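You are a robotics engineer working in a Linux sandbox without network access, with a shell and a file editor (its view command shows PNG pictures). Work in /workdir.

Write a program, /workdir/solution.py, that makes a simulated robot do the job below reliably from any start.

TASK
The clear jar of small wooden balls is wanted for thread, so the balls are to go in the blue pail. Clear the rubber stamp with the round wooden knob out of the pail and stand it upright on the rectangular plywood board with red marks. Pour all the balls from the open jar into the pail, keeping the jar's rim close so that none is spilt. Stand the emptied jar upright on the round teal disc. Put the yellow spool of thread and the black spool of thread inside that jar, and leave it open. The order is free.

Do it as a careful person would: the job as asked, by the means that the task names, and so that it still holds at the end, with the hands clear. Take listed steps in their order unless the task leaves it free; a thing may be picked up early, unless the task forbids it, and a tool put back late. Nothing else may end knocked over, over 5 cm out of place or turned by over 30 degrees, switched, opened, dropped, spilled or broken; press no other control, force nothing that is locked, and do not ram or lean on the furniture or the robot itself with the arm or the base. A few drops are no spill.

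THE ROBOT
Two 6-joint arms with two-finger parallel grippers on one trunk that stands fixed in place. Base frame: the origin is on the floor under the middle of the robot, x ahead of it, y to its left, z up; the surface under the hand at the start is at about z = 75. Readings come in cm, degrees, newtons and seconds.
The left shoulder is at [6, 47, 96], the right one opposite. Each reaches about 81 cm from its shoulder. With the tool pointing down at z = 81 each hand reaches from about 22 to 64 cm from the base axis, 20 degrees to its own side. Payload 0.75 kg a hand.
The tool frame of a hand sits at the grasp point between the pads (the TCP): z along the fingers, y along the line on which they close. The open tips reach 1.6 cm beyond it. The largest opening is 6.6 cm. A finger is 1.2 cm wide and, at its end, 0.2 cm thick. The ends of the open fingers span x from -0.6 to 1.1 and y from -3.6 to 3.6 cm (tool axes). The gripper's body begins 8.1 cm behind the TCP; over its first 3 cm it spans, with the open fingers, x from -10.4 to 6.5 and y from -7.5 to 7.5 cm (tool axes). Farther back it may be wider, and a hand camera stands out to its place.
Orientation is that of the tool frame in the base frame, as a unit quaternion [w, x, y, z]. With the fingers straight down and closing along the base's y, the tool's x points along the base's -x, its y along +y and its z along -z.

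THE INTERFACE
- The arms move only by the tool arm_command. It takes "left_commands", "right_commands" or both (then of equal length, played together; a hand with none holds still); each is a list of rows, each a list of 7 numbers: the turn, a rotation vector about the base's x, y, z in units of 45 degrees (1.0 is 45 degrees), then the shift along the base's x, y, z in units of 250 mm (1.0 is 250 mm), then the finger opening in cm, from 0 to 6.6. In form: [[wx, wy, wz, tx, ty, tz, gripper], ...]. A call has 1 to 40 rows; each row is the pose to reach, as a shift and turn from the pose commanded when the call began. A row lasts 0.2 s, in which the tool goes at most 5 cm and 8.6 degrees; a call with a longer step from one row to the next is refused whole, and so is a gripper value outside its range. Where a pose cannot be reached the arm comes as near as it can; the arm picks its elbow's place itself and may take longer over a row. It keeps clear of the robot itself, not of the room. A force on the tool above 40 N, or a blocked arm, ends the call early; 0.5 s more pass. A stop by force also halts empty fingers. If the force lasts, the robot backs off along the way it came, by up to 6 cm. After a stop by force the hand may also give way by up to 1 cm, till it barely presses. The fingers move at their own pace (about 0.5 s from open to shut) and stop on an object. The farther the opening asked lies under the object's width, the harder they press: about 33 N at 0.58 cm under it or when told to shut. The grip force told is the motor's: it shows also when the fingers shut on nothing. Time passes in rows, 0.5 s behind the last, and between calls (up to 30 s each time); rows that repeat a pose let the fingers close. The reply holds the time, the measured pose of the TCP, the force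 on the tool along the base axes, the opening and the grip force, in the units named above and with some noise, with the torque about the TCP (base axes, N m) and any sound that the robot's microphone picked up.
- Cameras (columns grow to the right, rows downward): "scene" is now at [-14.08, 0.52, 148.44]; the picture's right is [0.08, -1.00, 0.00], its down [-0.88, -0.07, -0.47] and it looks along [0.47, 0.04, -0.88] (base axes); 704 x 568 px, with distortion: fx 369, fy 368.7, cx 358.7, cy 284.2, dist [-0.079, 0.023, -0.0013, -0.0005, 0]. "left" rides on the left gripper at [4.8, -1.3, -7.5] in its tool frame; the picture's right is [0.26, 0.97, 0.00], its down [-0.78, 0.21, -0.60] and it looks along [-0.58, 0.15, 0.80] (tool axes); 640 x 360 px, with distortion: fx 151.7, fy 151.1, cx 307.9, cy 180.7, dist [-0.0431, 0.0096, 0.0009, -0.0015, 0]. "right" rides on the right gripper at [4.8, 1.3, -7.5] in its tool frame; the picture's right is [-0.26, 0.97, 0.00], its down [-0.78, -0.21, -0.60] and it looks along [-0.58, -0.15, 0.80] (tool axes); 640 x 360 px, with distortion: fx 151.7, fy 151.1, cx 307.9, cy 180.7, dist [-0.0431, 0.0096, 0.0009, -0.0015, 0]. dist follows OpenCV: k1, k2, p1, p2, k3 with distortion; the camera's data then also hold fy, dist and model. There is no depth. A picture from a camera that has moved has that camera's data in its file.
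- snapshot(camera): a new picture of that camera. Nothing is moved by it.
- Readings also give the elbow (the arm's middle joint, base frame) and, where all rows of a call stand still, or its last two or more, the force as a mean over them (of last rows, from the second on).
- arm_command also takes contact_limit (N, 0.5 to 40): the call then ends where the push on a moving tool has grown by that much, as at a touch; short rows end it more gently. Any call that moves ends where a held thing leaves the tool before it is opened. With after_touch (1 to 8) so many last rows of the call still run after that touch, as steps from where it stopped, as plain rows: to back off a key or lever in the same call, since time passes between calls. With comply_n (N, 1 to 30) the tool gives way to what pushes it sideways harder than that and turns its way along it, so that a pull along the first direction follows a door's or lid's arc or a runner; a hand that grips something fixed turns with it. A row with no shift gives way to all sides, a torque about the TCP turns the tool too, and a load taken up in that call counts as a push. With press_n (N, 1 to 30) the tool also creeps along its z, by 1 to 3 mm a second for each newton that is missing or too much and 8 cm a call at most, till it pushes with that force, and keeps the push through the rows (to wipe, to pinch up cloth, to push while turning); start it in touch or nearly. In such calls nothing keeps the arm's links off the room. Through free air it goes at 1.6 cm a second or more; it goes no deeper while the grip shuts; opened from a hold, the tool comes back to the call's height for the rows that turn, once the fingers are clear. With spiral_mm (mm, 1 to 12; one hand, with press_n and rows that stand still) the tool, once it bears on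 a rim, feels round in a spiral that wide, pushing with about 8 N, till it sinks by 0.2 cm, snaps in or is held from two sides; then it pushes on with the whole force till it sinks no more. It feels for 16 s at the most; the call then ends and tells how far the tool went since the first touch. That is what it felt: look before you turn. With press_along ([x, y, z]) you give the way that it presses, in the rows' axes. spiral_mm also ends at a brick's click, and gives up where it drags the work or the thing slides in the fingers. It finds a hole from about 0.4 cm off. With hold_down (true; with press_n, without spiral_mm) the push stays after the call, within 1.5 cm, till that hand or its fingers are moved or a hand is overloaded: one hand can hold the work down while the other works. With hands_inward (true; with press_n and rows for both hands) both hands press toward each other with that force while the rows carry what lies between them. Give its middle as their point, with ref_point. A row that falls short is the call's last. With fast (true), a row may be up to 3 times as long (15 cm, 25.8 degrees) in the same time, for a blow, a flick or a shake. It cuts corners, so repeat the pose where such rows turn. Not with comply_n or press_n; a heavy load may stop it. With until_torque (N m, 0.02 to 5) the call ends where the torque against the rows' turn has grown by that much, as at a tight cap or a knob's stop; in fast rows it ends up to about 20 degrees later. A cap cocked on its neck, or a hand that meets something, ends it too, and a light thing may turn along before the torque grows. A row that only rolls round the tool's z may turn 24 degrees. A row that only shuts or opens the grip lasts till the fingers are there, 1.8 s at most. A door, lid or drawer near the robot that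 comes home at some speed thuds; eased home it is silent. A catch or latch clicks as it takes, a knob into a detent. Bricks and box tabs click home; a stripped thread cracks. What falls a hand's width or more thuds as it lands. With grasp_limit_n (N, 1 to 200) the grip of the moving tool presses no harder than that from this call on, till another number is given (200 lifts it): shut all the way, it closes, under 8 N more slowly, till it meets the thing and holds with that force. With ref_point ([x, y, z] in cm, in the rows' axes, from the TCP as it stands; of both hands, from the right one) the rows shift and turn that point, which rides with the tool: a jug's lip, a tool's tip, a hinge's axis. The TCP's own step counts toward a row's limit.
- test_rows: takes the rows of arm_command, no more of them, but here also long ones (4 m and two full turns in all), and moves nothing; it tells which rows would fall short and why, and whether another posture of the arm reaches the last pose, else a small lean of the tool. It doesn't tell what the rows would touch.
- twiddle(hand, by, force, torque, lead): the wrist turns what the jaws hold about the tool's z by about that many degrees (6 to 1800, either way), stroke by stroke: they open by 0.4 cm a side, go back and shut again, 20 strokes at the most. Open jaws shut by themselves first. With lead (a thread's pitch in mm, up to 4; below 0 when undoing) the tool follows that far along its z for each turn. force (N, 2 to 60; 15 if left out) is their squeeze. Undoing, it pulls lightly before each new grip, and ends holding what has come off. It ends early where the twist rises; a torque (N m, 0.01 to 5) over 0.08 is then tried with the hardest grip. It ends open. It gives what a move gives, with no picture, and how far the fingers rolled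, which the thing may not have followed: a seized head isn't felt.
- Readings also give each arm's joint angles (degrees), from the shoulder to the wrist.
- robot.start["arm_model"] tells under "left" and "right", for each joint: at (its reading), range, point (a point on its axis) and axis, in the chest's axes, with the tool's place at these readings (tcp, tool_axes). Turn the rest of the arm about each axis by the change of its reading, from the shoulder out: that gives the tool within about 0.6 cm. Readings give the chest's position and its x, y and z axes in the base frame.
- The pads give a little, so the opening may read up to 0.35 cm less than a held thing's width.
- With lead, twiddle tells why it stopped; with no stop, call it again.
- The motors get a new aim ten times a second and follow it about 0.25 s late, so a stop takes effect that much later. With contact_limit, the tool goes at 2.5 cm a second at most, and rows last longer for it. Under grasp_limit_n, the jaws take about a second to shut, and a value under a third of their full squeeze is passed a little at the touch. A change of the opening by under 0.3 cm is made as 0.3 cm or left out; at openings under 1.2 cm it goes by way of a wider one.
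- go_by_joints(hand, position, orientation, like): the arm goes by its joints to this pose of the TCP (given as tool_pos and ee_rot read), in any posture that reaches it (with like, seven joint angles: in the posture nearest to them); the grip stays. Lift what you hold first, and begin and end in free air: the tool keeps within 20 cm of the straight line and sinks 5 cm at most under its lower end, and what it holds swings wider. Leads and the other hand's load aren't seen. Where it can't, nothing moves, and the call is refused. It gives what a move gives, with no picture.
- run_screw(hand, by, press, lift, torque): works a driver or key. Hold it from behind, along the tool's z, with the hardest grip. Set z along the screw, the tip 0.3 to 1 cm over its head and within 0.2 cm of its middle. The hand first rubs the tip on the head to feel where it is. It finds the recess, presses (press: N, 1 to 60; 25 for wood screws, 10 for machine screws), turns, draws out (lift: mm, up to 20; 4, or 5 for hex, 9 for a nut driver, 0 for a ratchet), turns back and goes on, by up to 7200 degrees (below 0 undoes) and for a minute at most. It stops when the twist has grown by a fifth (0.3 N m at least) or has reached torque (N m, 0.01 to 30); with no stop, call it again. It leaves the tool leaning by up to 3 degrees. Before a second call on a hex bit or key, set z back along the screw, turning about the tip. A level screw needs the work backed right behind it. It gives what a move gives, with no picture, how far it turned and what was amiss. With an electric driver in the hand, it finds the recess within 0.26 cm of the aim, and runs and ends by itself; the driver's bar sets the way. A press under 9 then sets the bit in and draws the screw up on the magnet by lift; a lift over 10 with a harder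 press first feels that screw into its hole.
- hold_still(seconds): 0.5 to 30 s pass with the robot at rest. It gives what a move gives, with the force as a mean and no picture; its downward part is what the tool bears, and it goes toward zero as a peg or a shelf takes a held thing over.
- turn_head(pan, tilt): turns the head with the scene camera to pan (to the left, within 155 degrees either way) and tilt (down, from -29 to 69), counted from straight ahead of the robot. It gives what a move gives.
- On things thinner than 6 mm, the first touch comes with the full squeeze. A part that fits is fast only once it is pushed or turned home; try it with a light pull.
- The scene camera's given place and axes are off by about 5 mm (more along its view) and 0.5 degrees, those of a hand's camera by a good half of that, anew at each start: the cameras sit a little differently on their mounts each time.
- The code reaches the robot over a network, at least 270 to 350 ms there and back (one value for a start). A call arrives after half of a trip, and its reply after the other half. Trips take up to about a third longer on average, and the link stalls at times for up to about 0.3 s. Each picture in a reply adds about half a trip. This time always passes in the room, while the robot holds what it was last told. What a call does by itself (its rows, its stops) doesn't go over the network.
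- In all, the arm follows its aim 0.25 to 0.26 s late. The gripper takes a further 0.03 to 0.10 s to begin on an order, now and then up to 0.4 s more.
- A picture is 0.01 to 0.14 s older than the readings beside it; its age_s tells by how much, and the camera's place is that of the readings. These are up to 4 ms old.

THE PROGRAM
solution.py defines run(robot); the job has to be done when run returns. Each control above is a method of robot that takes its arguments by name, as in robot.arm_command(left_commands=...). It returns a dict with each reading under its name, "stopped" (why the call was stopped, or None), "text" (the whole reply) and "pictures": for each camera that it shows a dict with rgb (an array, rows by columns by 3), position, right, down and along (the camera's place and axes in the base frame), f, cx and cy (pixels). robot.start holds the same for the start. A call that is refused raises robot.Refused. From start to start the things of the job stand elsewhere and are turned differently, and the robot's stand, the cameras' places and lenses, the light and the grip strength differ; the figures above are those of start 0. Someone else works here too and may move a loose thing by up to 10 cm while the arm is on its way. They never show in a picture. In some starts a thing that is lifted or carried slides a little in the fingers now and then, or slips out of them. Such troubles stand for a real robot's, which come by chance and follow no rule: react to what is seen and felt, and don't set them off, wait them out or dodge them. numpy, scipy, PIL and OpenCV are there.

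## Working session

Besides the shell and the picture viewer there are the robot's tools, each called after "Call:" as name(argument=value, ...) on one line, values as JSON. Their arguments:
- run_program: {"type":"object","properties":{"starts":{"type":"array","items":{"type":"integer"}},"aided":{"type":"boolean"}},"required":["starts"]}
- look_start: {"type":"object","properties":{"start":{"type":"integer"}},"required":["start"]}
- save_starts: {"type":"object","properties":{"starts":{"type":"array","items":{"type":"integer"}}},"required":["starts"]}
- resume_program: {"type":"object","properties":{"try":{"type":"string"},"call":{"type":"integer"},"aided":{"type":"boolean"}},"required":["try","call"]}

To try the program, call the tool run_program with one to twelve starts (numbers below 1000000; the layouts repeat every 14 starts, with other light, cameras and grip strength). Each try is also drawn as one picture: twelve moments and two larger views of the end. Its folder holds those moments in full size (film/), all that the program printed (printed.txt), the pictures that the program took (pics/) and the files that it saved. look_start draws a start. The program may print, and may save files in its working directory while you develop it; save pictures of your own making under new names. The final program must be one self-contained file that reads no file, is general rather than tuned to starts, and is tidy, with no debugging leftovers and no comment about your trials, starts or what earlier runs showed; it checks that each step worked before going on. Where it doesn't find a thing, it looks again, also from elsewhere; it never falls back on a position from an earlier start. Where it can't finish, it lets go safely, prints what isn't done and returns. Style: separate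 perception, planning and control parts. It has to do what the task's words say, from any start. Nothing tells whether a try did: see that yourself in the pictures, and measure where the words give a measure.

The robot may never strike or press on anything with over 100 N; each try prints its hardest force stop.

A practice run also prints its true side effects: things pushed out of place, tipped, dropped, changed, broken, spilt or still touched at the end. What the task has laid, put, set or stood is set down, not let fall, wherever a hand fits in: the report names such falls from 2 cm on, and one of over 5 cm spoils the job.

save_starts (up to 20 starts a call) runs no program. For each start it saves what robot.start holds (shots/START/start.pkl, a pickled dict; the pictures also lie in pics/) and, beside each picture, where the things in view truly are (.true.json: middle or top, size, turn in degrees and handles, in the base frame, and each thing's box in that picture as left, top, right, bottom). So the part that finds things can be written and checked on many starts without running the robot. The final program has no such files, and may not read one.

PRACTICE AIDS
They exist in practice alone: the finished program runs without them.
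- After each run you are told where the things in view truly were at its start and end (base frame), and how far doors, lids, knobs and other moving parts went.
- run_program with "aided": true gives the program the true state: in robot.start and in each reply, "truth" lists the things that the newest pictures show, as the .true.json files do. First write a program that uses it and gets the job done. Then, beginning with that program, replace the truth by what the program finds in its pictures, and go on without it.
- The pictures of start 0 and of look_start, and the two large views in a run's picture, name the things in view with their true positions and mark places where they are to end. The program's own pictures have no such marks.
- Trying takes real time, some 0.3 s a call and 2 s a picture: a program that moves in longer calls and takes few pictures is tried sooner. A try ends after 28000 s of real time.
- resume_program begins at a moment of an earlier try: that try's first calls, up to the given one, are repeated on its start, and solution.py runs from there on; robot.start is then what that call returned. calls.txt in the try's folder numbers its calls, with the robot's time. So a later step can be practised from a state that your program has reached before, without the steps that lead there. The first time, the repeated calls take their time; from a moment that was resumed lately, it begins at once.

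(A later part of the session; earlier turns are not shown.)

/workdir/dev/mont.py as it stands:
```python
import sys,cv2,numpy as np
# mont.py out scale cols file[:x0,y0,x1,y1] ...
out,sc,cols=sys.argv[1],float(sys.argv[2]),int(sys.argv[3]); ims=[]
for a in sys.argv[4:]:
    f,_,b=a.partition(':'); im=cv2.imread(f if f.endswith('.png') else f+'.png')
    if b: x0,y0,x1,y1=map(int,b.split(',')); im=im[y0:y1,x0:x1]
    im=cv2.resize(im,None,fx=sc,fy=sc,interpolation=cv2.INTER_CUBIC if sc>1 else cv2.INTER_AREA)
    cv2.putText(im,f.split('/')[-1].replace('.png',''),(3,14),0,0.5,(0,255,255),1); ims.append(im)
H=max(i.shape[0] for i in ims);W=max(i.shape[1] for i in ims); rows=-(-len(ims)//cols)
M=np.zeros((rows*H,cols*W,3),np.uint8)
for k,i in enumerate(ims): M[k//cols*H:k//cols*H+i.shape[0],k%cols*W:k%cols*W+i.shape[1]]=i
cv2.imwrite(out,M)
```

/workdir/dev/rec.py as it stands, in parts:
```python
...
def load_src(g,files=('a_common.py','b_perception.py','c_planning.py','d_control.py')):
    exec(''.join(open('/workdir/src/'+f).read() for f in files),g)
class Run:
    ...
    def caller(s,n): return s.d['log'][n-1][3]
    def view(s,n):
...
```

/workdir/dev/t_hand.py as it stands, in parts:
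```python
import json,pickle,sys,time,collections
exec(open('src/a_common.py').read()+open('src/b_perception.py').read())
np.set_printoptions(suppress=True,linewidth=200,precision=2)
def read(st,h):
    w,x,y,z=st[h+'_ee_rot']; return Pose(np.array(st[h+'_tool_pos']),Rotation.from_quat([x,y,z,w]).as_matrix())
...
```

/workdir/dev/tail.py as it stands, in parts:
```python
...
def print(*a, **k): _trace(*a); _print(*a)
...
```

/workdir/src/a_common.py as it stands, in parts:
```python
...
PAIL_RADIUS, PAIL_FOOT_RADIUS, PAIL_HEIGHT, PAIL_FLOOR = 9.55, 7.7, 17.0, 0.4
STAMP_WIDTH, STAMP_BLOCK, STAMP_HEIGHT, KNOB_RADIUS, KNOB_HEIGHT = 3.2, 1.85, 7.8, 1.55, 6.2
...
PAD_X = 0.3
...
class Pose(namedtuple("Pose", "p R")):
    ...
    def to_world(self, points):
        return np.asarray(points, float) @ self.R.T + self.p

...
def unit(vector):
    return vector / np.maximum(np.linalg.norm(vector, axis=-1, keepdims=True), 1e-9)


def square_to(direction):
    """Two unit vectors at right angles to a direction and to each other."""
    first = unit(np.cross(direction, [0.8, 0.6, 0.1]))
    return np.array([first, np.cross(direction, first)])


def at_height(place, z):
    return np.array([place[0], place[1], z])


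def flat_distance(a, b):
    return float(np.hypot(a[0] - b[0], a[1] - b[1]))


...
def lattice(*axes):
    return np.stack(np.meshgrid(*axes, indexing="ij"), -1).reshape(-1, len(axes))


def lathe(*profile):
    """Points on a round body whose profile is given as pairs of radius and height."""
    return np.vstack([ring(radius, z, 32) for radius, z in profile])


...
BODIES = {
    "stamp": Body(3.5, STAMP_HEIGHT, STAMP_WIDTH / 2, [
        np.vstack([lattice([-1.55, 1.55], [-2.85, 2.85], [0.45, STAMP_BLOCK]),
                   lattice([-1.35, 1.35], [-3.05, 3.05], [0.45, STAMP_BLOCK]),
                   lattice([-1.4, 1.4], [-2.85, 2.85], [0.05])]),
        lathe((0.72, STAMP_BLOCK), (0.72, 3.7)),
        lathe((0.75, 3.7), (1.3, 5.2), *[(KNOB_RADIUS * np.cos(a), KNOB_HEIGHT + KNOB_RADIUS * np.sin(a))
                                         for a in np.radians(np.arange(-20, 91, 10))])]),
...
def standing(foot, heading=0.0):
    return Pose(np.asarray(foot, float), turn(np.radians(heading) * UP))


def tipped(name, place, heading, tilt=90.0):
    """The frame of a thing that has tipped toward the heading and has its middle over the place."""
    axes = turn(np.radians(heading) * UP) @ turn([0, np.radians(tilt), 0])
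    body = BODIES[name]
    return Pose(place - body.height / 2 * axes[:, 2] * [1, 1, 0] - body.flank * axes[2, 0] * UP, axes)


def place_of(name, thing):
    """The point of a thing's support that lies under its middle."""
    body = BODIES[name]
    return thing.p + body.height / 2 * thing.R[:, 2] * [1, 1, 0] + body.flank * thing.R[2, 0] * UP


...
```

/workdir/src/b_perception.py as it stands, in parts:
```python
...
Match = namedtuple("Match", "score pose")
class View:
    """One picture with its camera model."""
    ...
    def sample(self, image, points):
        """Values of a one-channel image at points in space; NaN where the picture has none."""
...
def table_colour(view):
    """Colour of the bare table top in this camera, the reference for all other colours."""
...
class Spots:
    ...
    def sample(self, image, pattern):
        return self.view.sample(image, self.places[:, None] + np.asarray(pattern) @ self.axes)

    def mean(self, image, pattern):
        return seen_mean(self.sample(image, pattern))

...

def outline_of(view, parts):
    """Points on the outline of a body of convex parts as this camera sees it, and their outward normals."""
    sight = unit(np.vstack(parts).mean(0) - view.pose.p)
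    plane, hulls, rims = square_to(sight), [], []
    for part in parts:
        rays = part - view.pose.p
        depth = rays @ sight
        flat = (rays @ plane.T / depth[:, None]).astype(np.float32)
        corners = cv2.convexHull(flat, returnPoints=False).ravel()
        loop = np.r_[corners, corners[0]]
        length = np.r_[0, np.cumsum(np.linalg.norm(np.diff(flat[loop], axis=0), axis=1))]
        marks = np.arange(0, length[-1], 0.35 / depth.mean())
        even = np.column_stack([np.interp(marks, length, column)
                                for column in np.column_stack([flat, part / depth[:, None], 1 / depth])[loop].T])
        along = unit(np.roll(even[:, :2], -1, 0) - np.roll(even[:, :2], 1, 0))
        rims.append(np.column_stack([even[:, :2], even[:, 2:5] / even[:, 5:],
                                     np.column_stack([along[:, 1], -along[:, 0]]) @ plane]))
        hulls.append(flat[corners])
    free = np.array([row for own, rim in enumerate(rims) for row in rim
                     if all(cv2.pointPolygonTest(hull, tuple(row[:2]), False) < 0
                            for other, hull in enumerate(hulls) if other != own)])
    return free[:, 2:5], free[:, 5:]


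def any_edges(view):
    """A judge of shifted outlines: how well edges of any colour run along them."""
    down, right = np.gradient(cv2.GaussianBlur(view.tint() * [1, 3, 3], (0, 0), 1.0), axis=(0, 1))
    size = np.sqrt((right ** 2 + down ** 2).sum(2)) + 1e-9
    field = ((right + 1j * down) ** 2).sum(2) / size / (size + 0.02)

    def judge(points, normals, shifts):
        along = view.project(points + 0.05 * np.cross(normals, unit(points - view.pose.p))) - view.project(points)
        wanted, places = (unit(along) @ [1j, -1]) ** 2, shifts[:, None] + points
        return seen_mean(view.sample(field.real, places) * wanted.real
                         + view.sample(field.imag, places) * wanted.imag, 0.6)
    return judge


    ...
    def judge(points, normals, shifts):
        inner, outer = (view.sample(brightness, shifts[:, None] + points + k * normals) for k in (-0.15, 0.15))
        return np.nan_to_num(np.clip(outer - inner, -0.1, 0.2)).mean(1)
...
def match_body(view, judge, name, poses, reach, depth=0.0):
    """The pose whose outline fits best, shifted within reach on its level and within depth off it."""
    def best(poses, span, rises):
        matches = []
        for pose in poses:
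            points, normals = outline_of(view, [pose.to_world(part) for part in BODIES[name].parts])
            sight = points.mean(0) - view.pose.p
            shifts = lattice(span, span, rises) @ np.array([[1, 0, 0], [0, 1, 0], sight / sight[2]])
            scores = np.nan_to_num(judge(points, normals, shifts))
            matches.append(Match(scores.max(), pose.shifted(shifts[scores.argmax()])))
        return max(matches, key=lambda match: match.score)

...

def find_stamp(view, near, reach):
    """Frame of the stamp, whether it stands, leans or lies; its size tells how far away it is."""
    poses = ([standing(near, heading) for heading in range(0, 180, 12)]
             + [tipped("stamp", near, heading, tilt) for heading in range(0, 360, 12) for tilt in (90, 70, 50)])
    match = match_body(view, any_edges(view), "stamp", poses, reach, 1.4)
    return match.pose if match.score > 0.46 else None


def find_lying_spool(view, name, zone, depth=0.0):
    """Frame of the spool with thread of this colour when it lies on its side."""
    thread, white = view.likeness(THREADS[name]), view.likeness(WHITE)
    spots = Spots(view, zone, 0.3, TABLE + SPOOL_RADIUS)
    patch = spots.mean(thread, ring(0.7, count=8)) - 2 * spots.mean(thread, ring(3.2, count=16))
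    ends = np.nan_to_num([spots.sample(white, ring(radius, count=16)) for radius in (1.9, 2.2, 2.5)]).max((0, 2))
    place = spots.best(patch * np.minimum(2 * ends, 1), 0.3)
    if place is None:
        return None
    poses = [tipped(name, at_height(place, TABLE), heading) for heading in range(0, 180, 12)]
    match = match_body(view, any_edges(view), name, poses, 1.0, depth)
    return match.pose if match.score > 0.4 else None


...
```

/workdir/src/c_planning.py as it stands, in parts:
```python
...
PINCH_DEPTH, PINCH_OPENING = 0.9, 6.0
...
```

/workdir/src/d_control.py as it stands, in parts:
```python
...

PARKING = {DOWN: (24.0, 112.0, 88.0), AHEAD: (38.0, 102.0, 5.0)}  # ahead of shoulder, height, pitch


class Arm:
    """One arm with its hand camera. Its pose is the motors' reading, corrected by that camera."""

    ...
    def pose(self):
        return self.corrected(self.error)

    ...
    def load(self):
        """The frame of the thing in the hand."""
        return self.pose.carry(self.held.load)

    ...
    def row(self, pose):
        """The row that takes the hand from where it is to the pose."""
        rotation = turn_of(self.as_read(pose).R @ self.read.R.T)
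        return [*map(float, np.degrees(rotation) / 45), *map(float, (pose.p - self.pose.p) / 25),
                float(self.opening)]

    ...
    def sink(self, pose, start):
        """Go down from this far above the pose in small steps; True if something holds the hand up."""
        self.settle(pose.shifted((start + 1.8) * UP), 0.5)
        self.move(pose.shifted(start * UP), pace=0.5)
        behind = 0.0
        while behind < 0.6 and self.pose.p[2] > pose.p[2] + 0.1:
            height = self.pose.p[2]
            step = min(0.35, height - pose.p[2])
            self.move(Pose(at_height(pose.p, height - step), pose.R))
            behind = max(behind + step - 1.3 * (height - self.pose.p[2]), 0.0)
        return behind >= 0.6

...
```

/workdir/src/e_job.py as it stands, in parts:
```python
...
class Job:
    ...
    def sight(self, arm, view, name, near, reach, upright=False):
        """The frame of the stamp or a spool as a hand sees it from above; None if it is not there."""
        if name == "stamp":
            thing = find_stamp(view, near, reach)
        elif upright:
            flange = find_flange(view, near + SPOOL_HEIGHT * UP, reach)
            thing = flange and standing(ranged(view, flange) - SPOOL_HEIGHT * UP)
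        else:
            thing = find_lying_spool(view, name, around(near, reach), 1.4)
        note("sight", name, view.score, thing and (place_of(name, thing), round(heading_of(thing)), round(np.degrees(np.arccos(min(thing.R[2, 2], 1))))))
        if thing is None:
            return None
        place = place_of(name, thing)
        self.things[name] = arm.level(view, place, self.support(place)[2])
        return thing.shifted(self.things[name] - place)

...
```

```bash
cd /workdir && python3 - <<'E'
s=open('src/b_perception.py').read()
a=s.index("def outline_of"); b=s.index("def any_edges")
s=s[:a]+'''def outlines_of(view, parts):
    """For each convex part of a body, the points of its outline that this camera sees, and their normals."""
    sight = unit(np.vstack(parts).mean(0) - view.pose.p)
    plane, nearer, outlines = square_to(sight), [], []
    for part in sorted(parts, key=lambda part: part.mean(0) @ sight):
        rays = part - view.pose.p
        depth = rays @ sight
        flat = (rays @ plane.T / depth[:, None]).astype(np.float32)
        corners = cv2.convexHull(flat, returnPoints=False).ravel()
        loop = np.r_[corners, corners[0]]
        length = np.r_[0, np.cumsum(np.linalg.norm(np.diff(flat[loop], axis=0), axis=1))]
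        marks = np.arange(0, length[-1], 0.35 / depth.mean())
        columns = np.column_stack([flat, part / depth[:, None], 1 / depth])[loop].T
        even = np.column_stack([np.interp(marks, length, column) for column in columns])
        along = unit(np.roll(even[:, :2], -1, 0) - np.roll(even[:, :2], 1, 0))
        shown = [all(cv2.pointPolygonTest(hull, tuple(row[:2]), False) < 0 for hull in nearer) for row in even]
        if any(shown):
            outlines.append((even[shown, 2:5] / even[shown, 5:], along[shown] @ [[0, -1], [1, 0]] @ plane))
        nearer.append(flat[corners])
    return outlines


'''+s[b:]
old=s[s.index("            points, normals = outline_of(view, [pose.to_world"):s.index("            matches.append(Match(scores.max()")]
new='''            outlines = outlines_of(view, [pose.to_world(part) for part in BODIES[name].parts])
            sight = outlines[0][0].mean(0) - view.pose.p
            shifts = lattice(span, span, rises) @ np.array([[1, 0, 0], [0, 1, 0], sight / sight[2]])
            fits = [np.fmax(judge(points, normals, shifts), 0) for points, normals in outlines]
            scores = np.prod(fits, axis=0) ** (1 / len(fits))
'''
s=s.replace(old,new)
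s=s.replace("+ view.sample(field.imag, places) * wanted.imag, 0.6)","+ view.sample(field.imag, places) * wanted.imag, 0.5)")
old=s[s.index("def find_stamp"):s.index("def find_lying_spool")]
new='''def find_stamp(view, near, reach, may_lean):
    """Frame of the stamp, whether it stands, lies or leans; its size tells how far away it is."""
    tilts = (90, 70, 50) if may_lean else (90,)
    poses = ([standing(near, heading) for heading in range(0, 180, 12)]
             + [tipped("stamp", near, heading, tilt) for heading in range(0, 360, 12) for tilt in tilts])
    match = match_body(view, any_edges(view), "stamp", poses, reach, 1.4)
    return match.pose if match.score > (0.6 if may_lean else 0.47) else None


'''
s=s.replace(old,new)
open('src/b_perception.py','w').write(s)
s=open('src/a_common.py').read()
s=s.replace("        lathe((0.72, STAMP_BLOCK), (0.72, 3.7)),\n","")
open('src/a_common.py','w').write(s)
s=open('src/e_job.py').read()
s=s.replace("thing = find_stamp(view, near, reach)","thing = find_stamp(view, near, reach, flat_distance(near, self.things[\"pail\"]) < PAIL_RADIUS)")
open('src/e_job.py','w').write(s)
E
cat > /tmp/ts3.py <<'E'
import sys,glob,time; sys.path.insert(0,'/workdir/dev')
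from fake import *
load_src(globals())
np.set_printoptions(suppress=True,precision=2,linewidth=200)
def tell(v,p,near): return '%.2f '%v.score+('None' if p is None else '%d %s'%(np.degrees(np.arccos(min(1,p.R[2,2])))+.5,(place_of('stamp',p)-near).round(1)))
for d in sorted(glob.glob('/workdir/runs/0[01]*')):
    try: r=Run(d,globals())
    except Exception as e: continue
    L=[n for n in r.files if n in r.views and r.views[n]['hand']=='left']; out=[]
    for n in [n for n in L if 'stand_' in r.caller(n) and r.views[n]['width']>6][:1]:
        v=r.view(n); near=at_height(v.tool.to_world([PAD_X,0,PINCH_DEPTH]),75.6); out.append('B '+tell(v,find_stamp(v,near,5,False),near))
    ns=[n for n in L if 'take_' in r.caller(n) and r.views[n]['width']>5]
    g=r.view([n for n in ns if r.views[n]['width']<6][1]); near=at_height(g.tool.p,75.4)
    for n in ns[:3]+(ns[3:6] if d[-11:] in('/009_start8','010_start14') else []):
        v=r.view(n); out.append(tell(v,find_stamp(v,near,4,True),near))
    print(d[-11:],*out,sep=' | ',flush=True)
for f,near in (('036',(38,26,75.6)),('046',(38,26,75.6))):
    pic=json.load(open(f'/workdir/runs/011_start0/pics/{f}_left.json')); pic['rgb']=cv2.imread(f'/workdir/runs/011_start0/pics/{f}_left.png')[...,::-1].copy()
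    v=View(pic); v.table=table_colour(v); print(tell(v,find_stamp(v,np.array(near),7,False),np.array(near)))
E
python3 /tmp/ts3.py
```

```text
/007_start2 | B 0.66 0 [ 0.3 -0.6  0. ] | 0.86 0 [-0.8  0.6  0.8] | 0.83 0 [-0.4  0.2  0.4] | 0.81 0 [-0.4  0.4  0.6]
/008_start1 | B 0.60 0 [ 1.3 -0.6 -0.2] | 0.77 0 [ 0.2 -0.1 -0.8] | 0.82 0 [-0.3  0.2  0.2] | 0.83 0 [-0.2  0.2 -0.2]
/008_start3 | B 0.59 0 [ 0.9 -0.9 -0.2] | 0.78 0 [-0.3 -0.  -0.6] | 0.84 0 [-0.4  0.2 -0.2] | 0.81 0 [-0.2  0.3 -0.4]
/008_start4 | B 0.61 0 [ 1.1 -0.3 -0.2] | 0.80 0 [ 0.1  0.2 -0.8] | 0.80 0 [-0.4  0.2  0. ] | 0.79 0 [-0.3  0.1 -0.4]
/008_start5 | B 0.63 0 [ 1.3 -0.6 -0.4] | 0.82 0 [ 0.1 -0.1 -1. ] | 0.83 0 [-0.3 -0.  -0.4] | 0.80 0 [-0.4  0.1 -0.4]
/009_start0 | B 0.56 0 [ 1.2 -0.9 -0.4] | 0.79 0 [-0.1  0.2  0.4] | 0.83 0 [-0.2  0.  -0.6] | 0.81 0 [-0.1  0.2 -0.2]
/009_start3 | B 0.58 0 [ 1.4 -0.9 -0.8] | 0.81 0 [-0.3  0.3  0.4] | 0.83 0 [-0.   0.  -0.6] | 0.76 0 [ 0.   0.3 -0.4]
/009_start5 | B 0.61 0 [ 1.2 -0.4 -0.6] | 0.81 0 [ 0.2  0.5 -0.2] | 0.83 0 [ 0.2  0.3 -0.4] | 0.80 0 [-0.2  0.4 -0.2]
/009_start6 | B 0.59 0 [ 1.  -0.5 -0.8] | 0.83 0 [-0.9  0.   0.4] | 0.79 0 [-0.5  0.1 -0.2] | 0.78 0 [-0.4  0.1 -0.2]
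/009_start7 | B 0.56 0 [ 1.8 -0.6 -0.4] | 0.78 0 [-0.2  0.1  0. ] | 0.75 0 [-0.1  0.1 -0.6] | 0.72 0 [ 0.   0.1 -0.6]
/009_start8 | 0.84 0 [-0.5  0.5  0.8] | 0.82 0 [-0.2  0.3 -0.4] | 0.80 0 [-0.   0.4 -0.2] | 0.79 90 [ 1.1  0.3 -0.4] | 0.80 90 [ 1.1  0.3 -0.8] | 0.75 90 [ 1.1  0.3 -0.8]
010_start10 | B 0.60 0 [ 1.1 -0.6 -0.6] | 0.82 0 [-0.4  0.1  0. ] | 0.78 0 [-0.4  0.3 -0.2] | 0.75 0 [-0.3  0.3 -0.2]
010_start11 | B 0.58 0 [ 0.9  0.1 -0.4] | 0.81 0 [-0.1 -0.1 -0.6] | 0.77 0 [-0.   0.  -0.2] | 0.73 0 [-0.1  0.  -0.4]
010_start12 | B 0.56 0 [ 1.  -0.6 -0.2] | 0.78 0 [ 0.1  0.2 -0.4] | 0.79 0 [-0.2  0.1 -0.4] | 0.78 0 [-0.3  0.2 -0.2]
010_start13 | B 0.63 0 [ 0.7 -1.3 -0.2] | 0.84 0 [0.  0.3 0.4] | 0.82 0 [-0.2  0.2 -0.4] | 0.78 0 [-0.2  0.2 -0.2]
010_start14 | 0.75 0 [-0.1  0.1  0.2] | 0.82 0 [-0.2 -0.  -0.4] | 0.81 0 [-0.1  0.1 -0.4] | 0.77 90 [-1.7 -2.2  0.2] | 0.75 90 [-1.5 -2.6 -0.6] | 0.72 90 [-1.4 -2.6 -0.4]
010_start15 | B 0.64 0 [ 1.  -0.3 -0.6] | 0.83 0 [ 0.2 -0.1 -0.4] | 0.82 0 [ 0.1  0.  -0.6] | 0.79 0 [-0.   0.1 -0.4]
010_start16 | B 0.60 0 [ 1.  -0.3 -0.4] | 0.84 0 [-0.5  0.4  0.8] | 0.81 0 [-0.2  0.4  0. ] | 0.81 0 [-0.1  0.3 -0.2]
010_start17 | B 0.51 0 [ 1.3 -1.  -0.8] | 0.83 0 [ 0.1 -0.  -1.2] | 0.80 0 [ 0.  -0.1 -0.8] | 0.76 0 [-0.   0.2 -0.4]
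010_start18 | B 0.58 0 [ 1.2 -0.3  0. ] | 0.83 0 [-0.   0.2 -0.4] | 0.80 0 [ 0.   0.1 -0.8] | 0.70 0 [-0.  -0.1 -0.6]
010_start19 | B 0.59 0 [ 0.4 -1.1 -0.4] | 0.83 0 [-0.2  0.3  0.2] | 0.83 0 [-0.4  0.4  0.2] | 0.83 0 [-0.3  0.4  0. ]
010_start20 | B 0.59 0 [ 0.9 -0.1 -0.2] | 0.84 0 [-0.2  0.  -0.2] | 0.79 0 [-0.1  0.3 -0.4] | 0.78 0 [-0.3  0.3 -0.4]
010_start21 | B 0.57 0 [ 0.9 -0.4 -0.2] | 0.75 0 [-0.1  0.2 -0.2] | 0.72 0 [ 0.1  0.1 -0.6] | 0.74 0 [ 0.   0.2 -0.4]
0.54 0 [-0.1 -1.4  0.6]
0.45 None
```

```bash
cd /workdir && for s in 14 19 11; do echo == $s; grep -n "has slid" -B6 -A16 runs/011_start$s/trace.txt | cut -c1-170 | cut -d- -f2- | head -24; done; echo == 8;  grep -n "Setback" -B3 runs/011_start8/trace.txt | cut -c1-170 | sed -n 5,30p
```

```text
== 14
#89 pour/tip_out/look snapshot right
   . balls 1.0426073508103868
#90 t191 empty_jar/pour/tip_out r 10 rows d[-2.8  -2.69  2.9 ] g0.0 -> [ 30.07   0.02 106.56] F[1. 4. 4.] w5.06
#91 t192 pour/tip_out/check_hold r hold_still -> [ 30.04   0.02 106.5 ] F[0. 4. 4.] w5.06
#92 t197 work/empty_jar/pour r 22 rows d[ 1.41  5.48 -4.73] g0.0 -> [ 31.4    5.5  101.58] F[2. 4. 4.] w5.06
#93 t201 work/empty_jar/pour r 12 rows d[ 3.98 -1.46  1.3 ] g0.0 -> [ 35.08   4.16 102.97] F[1. 4. 5.] w5.06
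118:Setback: the jar has slid in the fingers.
#94 t206 lay_down/put_back/travel r 19 rows d[ 10.36 -41.9  -16.46] g0.0 -> [ 45.54 -38.05  87.  ] F[ 0. -1.  7.] w4.86
#95 t207 set_down/sink/settle r 2 rows d[-0.1   0.31 -2.19] g0.0 -> [ 45.28 -37.67  84.53] F[-3. -2.  7.] w4.86
#96 t208 put_back/set_down/sink r 1 rows d[ 0.16 -0.07 -1.52] g0.0 -> [ 45.17 -37.64  82.83] F[-10.   1.   8.] w4.86
#97 t209 put_back/set_down/sink r 1 rows d[ 0.27 -0.1  -0.35] g0.0 -> [ 45.43 -37.76  82.44] F[-10.   1.   9.] w4.86
#98 t210 put_back/set_down/sink r 1 rows d[ 0.01  0.02 -0.35] g0.0 -> [ 45.52 -37.8   82.14] F[-6. -2.  9.] w4.86
#99 t211 put_back/set_down/sink r 1 rows d[-0.08  0.06 -0.35] g0.0 -> [ 45.48 -37.82  81.85] F[-11.  -3.   8.] w4.86
#100 t212 put_back/set_down/sink r 1 rows d[-0.04  0.08 -0.35] g0.0 -> [ 45.42 -37.68  81.44] F[-8. -3. 10.] w4.86
#101 t213 put_back/set_down/sink r 1 rows d[ 0.02 -0.06 -0.35] g0.0 -> [ 45.38 -37.68  81.11] F[-9.  1.  8.] w4.86
#102 t215 put_back/set_down/sink r 1 rows d[ 0.06 -0.06 -0.35] g0.0 -> [ 45.34 -37.64  80.72] F[-8. -0.  9.] w4.86
#103 t216 put_back/set_down/sink r 1 rows d[ 0.1  -0.1  -0.35] g0.0 -> [ 45.52 -37.74  80.34] F[-8.  1. 10.] w4.86
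#104 t217 put_back/set_down/sink r 1 rows d[-0.08  0.   -0.35] g0.0 -> [ 45.56 -37.94  80.11] F[-6. -2.  9.] w4.86
#105 t218 put_back/set_down/sink r 1 rows d[-0.12  0.2  -0.35] g0.0 -> [ 45.46 -37.8   79.86] F[-8. -1.  8.] w4.86
#106 t219 put_back/set_down/sink r 1 rows d[-0.02  0.06 -0.35] g0.0 -> [ 45.39 -37.58  79.32] F[-8.  0.  9.] w4.86
#107 t220 put_back/set_down/sink r 1 rows d[ 0.05 -0.16 -0.35] g0.0 -> [ 45.4  -37.59  78.94] F[-7. -0. 10.] w4.86
#108 t221 put_back/set_down/sink r 1 rows d[ 0.04 -0.15 -0.35] g0.0 -> [ 45.61 -37.81  78.94] F[-10.  -2.  14.] w4.86
#109 t222 put_back/set_down/sink r 1 rows d[-0.17  0.07 -0.35] g0.0 -> [ 45.66 -37.8   78.93] F[-11.  -2.  13.] w4.86
== 19
Setback: balls stay in the jar.
#71 t145 look_around/park/travel r 19 rows d[  2.14 -56.35  -1.17] g0.0 -> [ 45.3  -48.41 102.4 ] F[1. 1. 9.] w4.99
#72 work/look_around/head_view snapshot scene
   . things {'pail': [40.1, 8.2], 'board': [45.9, 35.2], 'disc': [50.3, -9.7], 'yellow': [39.1, -6.2], 'black': [34.7, -17.5], 'stamp': [46.1, 35.7]} unseen {'stamp'} 
#73 t151 empty_jar/pour/travel r 19 rows d[-2.2  56.39 -1.44] g0.0 -> [43.29  7.57 99.8 ] F[ -6. -16.   3.] w4.9
#74 t152 pour/travel/check_hold r hold_still -> [43.29  7.6  99.82] F[ -6. -13.   2.] w4.9
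96:Setback: the jar has slid in the fingers.
#75 t156 lay_down/put_back/travel r 15 rows d[ 12.74 -30.94 -13.35] g0.0 -> [ 55.75 -22.96  87.35] F[1. 2. 5.] w4.9
#76 t157 set_down/sink/settle r 2 rows d[ 0.28 -0.38 -2.58] g0.0 -> [ 55.81 -23.49  84.59] F[-6. -4.  5.] w4.9
#77 t158 put_back/set_down/sink r 1 rows d[ 0.22  0.15 -1.62] g0.0 -> [ 55.83 -23.46  82.71] F[-10.  -8.   6.] w4.9
#78 t159 put_back/set_down/sink r 1 rows d[ 0.2   0.12 -0.35] g0.0 -> [ 56.02 -23.29  82.37] F[-10.  -7.   6.] w4.9
#79 t160 put_back/set_down/sink r 1 rows d[ 0.01 -0.05 -0.35] g0.0 -> [ 56.03 -23.34  81.96] F[-10.  -8.   7.] w4.9
#80 t162 put_back/set_down/sink r 1 rows d[ 0.    0.   -0.35] g0.0 -> [ 56.1  -23.56  81.65] F[-9. -9.  7.] w4.9
#81 t163 put_back/set_down/sink r 1 rows d[-0.07  0.22 -0.35] g0.0 -> [ 56.08 -23.36  81.37] F[-9. -7.  7.] w4.9
#82 t164 put_back/set_down/sink r 1 rows d[-0.05  0.02 -0.35] g0.0 -> [ 56.1  -23.12  81.21] F[-7. -3.  5.] w4.9
#83 t165 put_back/set_down/sink r 1 rows d[-0.07 -0.22 -0.35] g0.0 -> [ 55.95 -23.36  80.66] F[-9. -7.  7.] w4.9
#84 t166 put_back/set_down/sink r 1 rows d[ 0.08  0.02 -0.35] g0.0 -> [ 55.99 -23.33  80.29] F[-9. -6.  7.] w4.9
#85 t167 put_back/set_down/sink r 1 rows d[ 0.04 -0.01 -0.35] g0.0 -> [ 56.01 -23.43  79.91] F[-10.  -7.   6.] w4.9
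#86 t168 put_back/set_down/sink r 1 rows d[ 0.02  0.09 -0.35] g0.0 -> [ 56.08 -23.33  79.71] F[-11.  -6.   7.] w4.9
#87 t169 put_back/set_down/sink r 1 rows d[-0.05 -0.01 -0.35] g0.0 -> [ 56.08 -23.32  79.35] F[-9. -6.  6.] w4.86
#88 t170 put_back/set_down/sink r 1 rows d[-0.05 -0.02 -0.35] g0.0 -> [ 56.04 -23.29  79.02] F[-8. -6.  8.] w4.74
#89 t171 put_back/set_down/sink r 1 rows d[-0.01 -0.05 -0.35] g0.0 -> [ 55.99 -23.45  78.58] F[-10.  -8.   7.] w4.74
#90 t172 put_back/set_down/sink r 1 rows d[ 0.04  0.11 -0.35] g0.0 -> [ 56.1  -23.44  78.27] F[-9. -8.  9.] w4.74
== 11
#69 t145 empty_jar/pour/tip_out r 13 rows d[ 3.52  4.49 -6.48] g0.0 -> [ 44.78  10.72 100.02] F[ -9. -22.  -0.] w4.96
#70 t150 work/empty_jar/pour r 22 rows d[3.59 2.67 3.12] g0.0 -> [ 48.29  13.99 100.88] F[10. 20. -5.] w4.96
#71 t152 work/empty_jar/pour r 3 rows d[ 0.95 -1.12  2.39] g0.0 -> [ 49.33  13.18 102.53] F[15. 23. -6.] w4.96
Setback: balls stay in the jar.
#72 t157 look_around/park/travel r 20 rows d[ -5.61 -60.11  -0.32] g0.0 -> [ 43.83 -47.48 105.59] F[11.  2. -0.] w4.76
#73 t158 park/travel/check_hold r hold_still -> [ 43.8  -47.48 105.57] F[10.  2. -0.] w4.76
94:Setback: the jar has slid in the fingers.
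#74 t164 lay_down/put_back/travel r 22 rows d[  7.12  28.52 -15.66] g0.0 -> [ 50.68 -19.01  90.42] F[ 4. -1.  4.] w4.76
#75 t165 lay_down/put_back/travel r 2 rows d[ 0.24  0.05 -3.65] g0.0 -> [ 50.84 -19.1   86.8 ] F[ 4. -0.  5.] w4.76
#76 t166 set_down/sink/settle r 1 rows d[ 0.08  0.14 -1.73] g0.0 -> [ 50.68 -19.05  84.87] F[-12.  -4.   4.] w4.76
#77 t167 put_back/set_down/sink r 1 rows d[ 0.24  0.09 -1.6 ] g0.0 -> [ 50.88 -19.05  83.29] F[-15.  -5.   6.] w4.76
#78 t168 put_back/set_down/sink r 1 rows d[ 0.04  0.09 -0.35] g0.0 -> [ 50.98 -18.92  82.92] F[-11.  -4.   6.] w4.76
#79 t170 put_back/set_down/sink r 1 rows d[-0.06 -0.04 -0.35] g0.0 -> [ 50.91 -18.95  82.6 ] F[-8. -3.  6.] w4.76
#80 t171 put_back/set_down/sink r 1 rows d[ 0.01 -0.01 -0.35] g0.0 -> [ 50.84 -18.92  82.06] F[-16.  -3.   6.] w4.76
#81 t172 put_back/set_down/sink r 1 rows d[ 0.08 -0.04 -0.35] g0.0 -> [ 50.92 -18.91  81.73] F[-15.  -4.   6.] w4.76
#82 t173 put_back/set_down/sink r 1 rows d[ 0.   -0.05 -0.35] g0.0 -> [ 50.87 -18.87  81.32] F[-15.  -3.   6.] w4.76
#83 t174 put_back/set_down/sink r 1 rows d[ 0.05 -0.09 -0.35] g0.0 -> [ 51.12 -18.84  81.27] F[-2.  0.  4.] w4.76
#84 t175 put_back/set_down/sink r 1 rows d[-0.2  -0.12 -0.35] g0.0 -> [ 51.1  -18.88  81.18] F[1. 1. 4.] w4.76
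#85 t176 put_back/set_down/sink r 1 rows d[-0.18 -0.08 -0.35] g0.0 -> [ 50.9  -19.03  80.8 ] F[2. 1. 3.] w4.76
#86 t177 put_back/set_down/sink r 1 rows d[ 0.02  0.07 -0.35] g0.0 -> [ 50.88 -19.02  80.38] F[ 3. -0.  4.] w4.76
#87 t178 put_back/set_down/sink r 1 rows d[ 0.04  0.06 -0.35] g0.0 -> [ 50.75 -19.06  79.85] F[-8. -1.  6.] w4.66
#88 t179 put_back/set_down/sink r 1 rows d[ 0.17  0.1  -0.35] g0.0 -> [ 50.78 -19.05  79.34] F[-15.  -2.   6.] w4.66
#89 t181 put_back/set_down/sink r 1 rows d[ 0.14  0.09 -0.35] g0.0 -> [ 51.03 -18.94  79.12] F[-15.  -4.   9.] w4.66
== 8
--
124-#98 t210 empty_jar/pour/tip_out r 13 rows d[ 3.55  4.43 -5.87] g0.0 -> [ 41.9    8.57 100.16] F[-10. -22.  -1.] w5.25
125-#99 t215 work/empty_jar/pour r 22 rows d[ 2.31 -0.81  2.7 ] g0.0 -> [ 44.15   8.2  102.53] F[4. 9. 2.] w5.25
126-#100 t216 work/empty_jar/pour r 3 rows d[ 0.92 -0.92  0.43] g0.0 -> [ 45.21   7.33 102.84] F[ 6. 10.  0.] w5.25
127:Setback: balls stay in the jar.
--
250-#198 empty_jar/take_jar/look snapshot right
251-   . located [1.59 0.21 1.64] [-0.34  0.36  0.09] matches 10 FAILED
252-   . jar None 0.06685533
253:Setback: the jar is no longer where it was.
--
263-#205 t395 empty_jar/take_jar/settle r 1 rows d[ 0.66 -0.11  0.65] g6.6 -> [ 56.28 -13.62  83.02] F[-12.  -4.   5.] w6.6
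264-#206 empty_jar/take_jar/look snapshot right
265-   . jar None 0.059404314
266:Setback: the jar is no longer where it was.
--
383-#298 empty_jar/take_jar/look snapshot right
384-   . located [1.12 0.93 1.71] [-0.43  0.67  0.06] matches 10 FAILED
385-   . jar None 0.06395223
386:Setback: the jar is no longer where it was.
--
391-#302 empty_jar/take_jar/look snapshot right
392-   . located [1.12 0.93 1.71] [-0.43  0.67  0.06] matches 9 FAILED
393-   . jar None 0.068238616
394:Setback: the jar is no longer where it was.
--
```

```bash
cd /workdir && for s in 011_start14 011_start19 011_start11 011_start8 011_start12 011_start18 011_start4 010_start1{0,1,2,3,5,6,7,8,9} 010_start2{0,1}; do python3 - $s <<'E'
import re,sys
last=None; out=[]
for l in open('/workdir/runs/%s/trace.txt'%sys.argv[1]):
    m=re.match(r'#(\d+) t(\d+) (\S+) r .* g0.0 .* w([\d.]+)',l)
    if m and m[4]!=last: out.append('%s@%s(%s)'%(m[4],m[2],m[3].split('/')[-1][:7])); last=m[4]
print(sys.argv[1],*out)
E
done; ls runs/011_start11/pics | grep png | tr '\n' ' '
```

```text
011_start14 5.41@84(set_ope) 5.38@90(travel) 5.34@132(tip_out) 5.25@156(travel) 5.18@180(tip_out) 5.06@191(tip_out) 4.86@206(travel)
011_start19 5.28@74(set_ope) 5.12@85(pour) 4.99@98(tip_out) 4.9@151(travel) 4.86@169(sink) 4.74@170(sink)
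011_start11 5.27@84(set_ope) 5.2@90(travel) 5.03@132(tip_out) 4.96@135(tip_out) 4.76@157(travel) 4.66@178(sink)
011_start8 5.38@80(set_ope) 5.33@156(travel) 5.3@194(tip_out) 5.25@203(tip_out)
011_start12 5.28@69(set_ope)
011_start18 5.28@82(set_ope)
011_start4 5.44@79(set_ope) 5.48@250(tip_out) 5.52@339(tip_out)
010_start10 5.34@89(set_ope) 2.65@165(set_ope)
010_start11 5.3@99(set_ope) 5.24@111(pour) 5.2@133(pour) 5.1@144(travel) 5.13@150(travel) 5.1@155(pour) 4.96@161(pour) 4.86@166(travel)
010_start12 5.37@62(set_ope) 2.64@133(set_ope)
010_start13 5.32@83(set_ope) 5.31@90(travel) 5.27@97(tip_out) 2.66@151(set_ope) 2.67@192(set_ope)
010_start15 5.35@68(set_ope) 2.65@150(set_ope)
010_start16 5.28@61(set_ope) 2.66@134(set_ope)
010_start17 5.35@88(set_ope) 2.65@174(set_ope)
010_start18
010_start19
010_start20 5.3@82(set_ope) 5.26@88(travel) 5.15@119(travel) 2.65@170(set_ope) 2.74@172(withdra) 2.65@175(travel)
010_start21 5.26@60(set_ope) 2.66@148(set_ope)
000_left.png 000_right.png 000_scene.png 005_scene.png 008_left.png 012_left.png 015_left.png 023_left.png 038_left.png 041_scene.png 045_right.png 048_right.png 051_right.png 063_right.png 069_right.png 075_right.png 080_right.png 085_right.png 122_scene.png 124_right.png 128_scene.png 130_right.png 133_scene.png 135_right.png 138_scene.png 140_right.png 143_scene.png 144_scene.png 146_right.png 149_scene.png 151_right.png 153_scene.png 
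```

```bash
cd /workdir/runs/011_start11/pics && python3 /workdir/dev/mont.py /tmp/m.png 0.8 3 063_right.png 069_right.png 075_right.png 080_right.png 085_right.png 124_right.png; ls ../film | head -20; cd /workdir; python3 - <<'E'
import sys; sys.path.insert(0,'/workdir/dev')
from rec import *
r=Run('/workdir/runs/010_start11',{})
print([(n,r.caller(n)[-22:],r.views[n]['width']) for n in r.files if n in r.views and r.views[n]['hand']=='right'])
E
```

```text
00_0s.png
01_20s.png
02_40s.png
03_59s.png
04_90s.png
05_115s.png
06_138s.png
07_183s.png
08_210s.png
09_238s.png
10_254s.png
11_283s.png
[(46, 'mpty_jar/take_jar/look', 6.6), (49, 'mpty_jar/take_jar/look', 6.6), (51, 'mpty_jar/take_jar/look', 6.6), (58, 'mpty_jar/take_jar/look', 5.3), (61, 'empty_jar/pour/look', 5.3), (63, 'empty_jar/pour/look', 5.24), (68, 'empty_jar/pour/look', 5.24), (70, 'empty_jar/pour/look', 5.2), (75, 'empty_jar/pour/look', 5.13), (77, 'empty_jar/pour/look', 5.1)]
```

View /tmp/m.png

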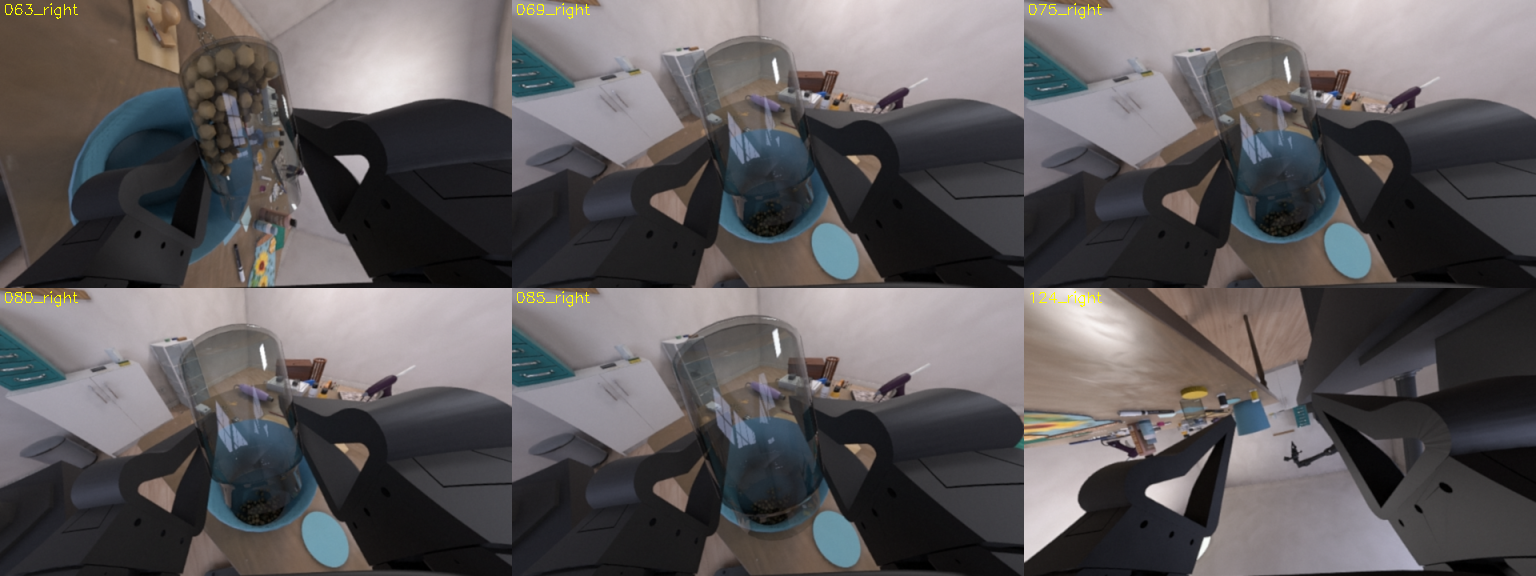

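```bash
cd /workdir && cat > /tmp/sk.py <<'E'
import re,sys,glob
import numpy as np
for f in sorted(glob.glob('/workdir/runs/%s*/trace.txt'%sys.argv[1])):
    seq=[];prev=None;tag=None
    def flush():
        global seq
        if len(seq)>1:
            b=0;o=[]
            for st,dz,F in seq:
                b=max(b+st-1.3*dz,0); o.append('%d/%d'%(round(dz*100),F)+('*' if b>0.3 else ''))
            print(f.split('/')[-2][-7:],tag,' '.join(o))
        seq=[]
    for l in open(f):
        m=re.match(r'#(\d+) t(\d+) (\S+) (.) \d+ rows d\[(.*?)\] g\S+ -> \[(.*?)\] F\[(.*?)\]',l)
        if not m: continue
        d,p,F=[np.array(m[k].split(),float) for k in (5,6,7)]
        if m[3].endswith('sink') and abs(d[2])<0.37 and prev is not None: seq.append((-d[2],prev[2]-p[2],F[2])); tag=m[3].split('/')[-3 if 'set_down' in m[3] else -2][:10]
        else: flush()
        prev=p
    flush()
E
python3 /tmp/sk.py 01 | grep -v put_in
```

```text
start10 stand_stam 38/6 34/7 34/7 28/10 1/18* 4/22*
start10 stand_jar 16/4 41/5 50/6 28/9 0/10* 0/12*
start11 stand_stam -7/-1* -4/2*
start11 stand_stam 37/6 32/5 55/3 3/9* 3/13*
start12 stand_stam 51/6 28/6 2/14* 7/15*
start12 stand_jar 35/9 34/7 21/7 4/11* -1/10*
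start13 stand_stam 33/6 32/8 6/8 1/10*
start13 stand_jar 35/7 34/8 31/6 39/9 3/11* 0/10*
start15 stand_stam 33/6 52/5 14/6 3/10*
start15 stand_jar 18/5 24/4 21/5 70/6 27/6 3/9* 3/11*
start16 stand_stam 40/6 55/4 30/5 6/9 2/16*
start16 stand_jar 34/7 32/8 28/7 42/7 37/8 46/9 0/10* 0/10*
start17 stand_stam 49/4 21/5 24/7 3/15* 4/20*
start17 stand_jar 30/9 39/8 31/9 26/9 2/12* -1/14*
start18 stand_stam 40/7 48/5 14/13 2/25*
start19 stand_stam 54/4 23/8 -1/11* 7/11*
start20 stand_stam 51/6 32/5 23/10 7/12* 0/22*
start20 stand_jar 42/8 35/8 30/7 1/12* -1/10*
start21 stand_stam 38/6 27/6 30/9 4/13 3/18*
start21 stand_jar 34/6 41/8 35/7 20/10 1/12* -1/15*
_start0 stand_stam 43/6 31/5 42/6 36/5 30/6 17/8 3/12* 3/16*
start11 stand_stam 41/5 34/5 50/4 45/4 17/7 3/10* 2/11*
start11 put_back 37/6 32/6 54/6 33/6 41/6 5/4 9/4* 38/3* 42/4 53/6 51/6 22/9 1/10* 0/11*
start12 stand_stam 44/8 31/7 37/7 41/7 15/11 3/17* 1/16*
start12 put_back 36/10 28/9 31/9 41/9 29/10 2/14* 2/16*
start14 stand_stam 37/5 46/6 31/4 25/6 33/6 15/11 3/16* 1/22*
start14 put_back 39/9 30/9 29/8 41/10 33/8 39/9 38/10 23/9 25/8 54/9 38/10 0/14* 1/13*
start18 stand_stam 44/8 32/7 32/7 38/6 20/11 1/13* 2/25*
start18 put_back 37/5 35/6 22/4 15/2 24/6 0/8*
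start19 stand_stam 36/7 35/6 34/5 44/6 35/5 7/11 1/14* 0/19*
start19 put_back 34/6 41/7 31/7 28/7 16/5 55/7 37/7 38/6 20/7 36/6 33/8 44/7 31/9 1/8* -1/10*
_start4 stand_stam 44/8 39/7 32/7 36/7 24/7 19/13 1/15* 2/20*
_start4 put_back 39/6 12/5 36/4 31/5 5/10* 3/13*
_start8 stand_stam 42/6 36/7 34/6 33/6 40/6 16/11 0/18* 1/19*
_start8 put_back 53/9 32/9 9/6 32/6 15/8* 1/9*
_start8 stand_stam 41/5 59/4 16/5 35/4 24/10 0/15* 11/18*
_start8 stand_stam 41/7 41/6 35/4 45/7 18/8 6/15* 2/18*
_start8 stand_stam 49/6 37/5 41/6 19/6 33/6 34/7 6/10 3/16* 0/19*
_start8 stand_stam 43/6 26/6 41/6 41/8 40/6 34/7 28/7 9/11 2/14* 1/18*
_start8 stand_stam 67/1 50/2 24/3 31/3 18/5 16/5 40/6 40/6 29/8 4/10 1/15*
_start8 stand_stam 43/6 48/6 15/7 37/6 25/7 8/13 5/19* 2/21*
```

```bash
cd /workdir && python3 - <<'E'
s=open('src/d_control.py').read()
s=s.replace("while behind < 0.6 and","while behind < STALL and").replace("return behind >= 0.6","return behind >= STALL")
s=s.replace('''# ahead of shoulder, height, pitch
''','''# ahead of shoulder, height, pitch

# A hand that falls this far behind on its way down has met something.
STALL = 0.85
''')
open('src/d_control.py','w').write(s)
E
for s in 8 14 19; do echo == $s; grep -v "^#\|located\|things" runs/011_start$s/trace.txt | cut -c1-150 | head -14; done; grep -n "stand_stamp" runs/011_start8/trace.txt | cut -c1-60 | awk 'NR%12==1'; sed -n 140,175p runs/011_start8/trace.txt | grep -v sink | cut -c1-220
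```

```text
== 8
   . rim [42.29  6.92 92.67] 0.581698 [42.79  6.55 75.  ]
   . sight stamp 0.8902486004354098 (array([42.46,  6.73, 74.8 ]), 0, 0)
   . sight stamp 0.90205513920837 (array([42.66,  6.77, 75.6 ]), 3, 0)
   . sight stamp 0.8595204552495062 (array([42.8 ,  6.84, 75.4 ]), 3, 0)
   . board [44.45 35.1  75.6 ] [44.35 34.9  75.6 ]
   . sight stamp 0.5980067234715056 (array([44.54, 34.68, 75.2 ]), 33, 0)
   . jar [ 49.73 -30.17  75.  ] 0.15833806
   . jar [ 49.66 -30.1   75.  ] 0.14970085
   . jar [ 49.84 -30.1   75.  ] 0.14276648
   . rim [42.27  7.61 92.01] 0.47273958 [42.86  6.65 75.  ]
   . balls 2.588082154762589
   . balls 2.6023809511977447
   . balls 2.696753007669736
   . balls 2.270648873902207
== 14
   . rim [34.32  4.28 92.56] 0.5554696 [34.37  3.9  75.  ]
   . sight stamp 0.811937294855549 (array([34.37,  4.06, 75.  ]), 105, 0)
   . sight stamp 0.8708079453658933 (array([34.26,  3.99, 75.6 ]), 102, 0)
   . sight stamp 0.8689567445390776 (array([34.42,  4.  , 75.2 ]), 105, 0)
   . board [39.15 26.7  75.6 ] [38.9 26.5 75.6]
   . sight stamp 0.5828862850246009 (array([39.29, 26.59, 75.4 ]), 123, 0)
   . jar [ 45.81 -36.58  75.  ] 0.15427165
   . jar [ 45.88 -36.83  75.  ] 0.178561
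   . jar [ 45.53 -36.97  75.  ] 0.16109882
   . rim [34.07  4.01 92.05] 0.5371127 [34.37  3.92 75.  ]
   . balls 1.0353670219853182
   . balls 0.7928160063454013
   . balls 0.5430246618804117
   . balls 0.40183824979150184
== 19
   . rim [40.01  8.46 92.25] 0.55133975 [40.15  8.12 75.  ]
   . sight stamp 0.8817381185491504 (array([40.17,  8.42, 75.2 ]), -3, 0)
   . sight stamp 0.8761598238179674 (array([40.13,  8.38, 75.6 ]), 0, 0)
   . sight stamp 0.8570041444653301 (array([40.11,  8.34, 75.2 ]), 0, 0)
   . board [45.95 35.95 75.6 ] [45.8 35.7 75.6]
   . sight stamp 0.6239071918542931 (array([46.27, 35.99, 75.  ]), 33, 0)
   . jar [ 54.38 -21.73  75.  ] 0.14697504
   . jar [ 53.81 -21.8   75.  ] 0.16560861
   . jar [ 54.24 -22.05  75.  ] 0.15276375
   . rim [39.88  8.87 92.62] 0.49658215 [40.08  8.26 75.  ]
   . balls 0.6898144065629913
   . balls 0.5655824281298468
   . balls 0.2876951079504409
   . balls 0.1928864928304091
23:#17 t34 clear_stamp/stand_stamp/travel l 16 rows d[ 3.07 
39:#31 clear_stamp/stand_stamp/look snapshot left
173:#139 clear_stamp/stand_stamp/look snapshot left
208:#166 clear_stamp/stand_stamp/look snapshot left
241:#191 t364 stand_stamp/set_down/sink l 1 rows d[-0.07 -0.
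297:#230 t436 stand_stamp/set_down/sink l 1 rows d[-0.   -0.
332:#257 t480 stand_stamp/set_down/sink l 1 rows d[ 0.02 -0.
366:#283 t522 stand_stamp/set_down/sink l 2 rows d[-0.19  0.
#112 t237 set_down/release/set_opening r 2 rows d[0. 0. 0.] g6.6 -> [ 50.8  -29.96  79.81] F[-2.  1.  0.] w6.6
#113 t239 put_back/set_down/withdraw r 4 rows d[-3.87 -3.54  2.92] g6.6 -> [ 46.67 -33.6   80.95] F[ 11.   2. -12.] w6.6
#114 t242 clear_stamp/seek_stamp/travel l 10 rows d[ 12.05 -10.41 -11.08] g6.6 -> [ 42.03  36.62 102.58] F[ 1. -1.  8.] w6.58
#115 clear_stamp/seek_stamp/look snapshot left
   . located [ 5.33  0.37 -3.43] [ 0.73 -0.04 -0.02] matches 13 
   . sight stamp 0.6385764720810436 (array([44.93, 34.77, 74.4 ]), 30, 0)
#116 t248 clear_stamp/take/settle l 8 rows d[  2.32  -1.88 -11.93] g5.4 -> [43.94 34.86 90.31] F[-12.   4.   2.] w5.38
#117 clear_stamp/take/look snapshot left
   . sight stamp 0.6138433419794254 (array([44.86, 34.88, 76.2 ]), 30, 0)
#118 t251 clear_stamp/take/settle l 3 rows d[ 0.3   0.01 -4.89] g5.4 -> [44.79 34.63 85.76] F[ 4. -1.  6.] w5.38
#119 t252 clear_stamp/take/settle l 1 rows d[-0.51  0.24 -0.4 ] g5.4 -> [44.28 34.79 85.16] F[ 6. -1.  6.] w5.38
#120 clear_stamp/take/look snapshot left
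   . sight stamp 0.634141215780666 (array([44.44, 34.9 , 76.4 ]), 30, 0)
#121 t254 clear_stamp/take/settle l 2 rows d[-0.37  0.07 -2.18] g5.4 -> [43.84 34.96 83.15] F[ 4. -0.  8.] w5.38
#122 t255 clear_stamp/take/settle l 1 rows d[ 0.03 -0.07 -0.19] g5.4 -> [43.82 34.91 82.89] F[4. 1. 7.] w5.38
#123 t256 take/grasp/set_opening l 2 rows d[0. 0. 0.] g0.0 -> [43.8  34.85 82.85] F[-3.  2.  6.] w2.99
#124 t258 clear_stamp/take/withdraw l 4 rows d[0.   0.   6.37] g0.0 -> [43.23 35.01 87.41] F[ -2.   1. -11.] w2.99
#125 t260 clear_stamp/stand_stamp/travel l 5 rows d[5.7  0.53 6.44] g0.0 -> [49.13 35.51 95.1 ] F[-17.   3.  -4.] w2.96
#126 clear_stamp/stand_stamp/look snapshot left
   . located [ 5.33  0.37 -3.43] [ 0.73 -0.04 -0.22] matches 10 FAILED
   . board [44.6 35.2 75.6] [48.1 35.9 75.6]
#137 t274 set_down/release/set_opening l 2 rows d[0. 0. 0.] g6.6 -> [43.93 35.33 82.1 ] F[0. 0. 5.] w6.58
#138 t276 stand_stamp/set_down/withdraw l 5 rows d[0.   0.   7.12] g6.6 -> [43.29 35.39 87.45] F[ -2.   1. -10.] w6.58
#139 clear_stamp/stand_stamp/look snapshot left
   . sight stamp 0.6069532375520963 (array([44.93, 35.5 , 75.4 ]), 36, 0)
#140 t282 look_around/park/travel l 14 rows d[-14.02  11.63  24.5 ] g6.6 -> [ 30.75  46.9  113.51] F[13. -0.  8.] w6.58
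```

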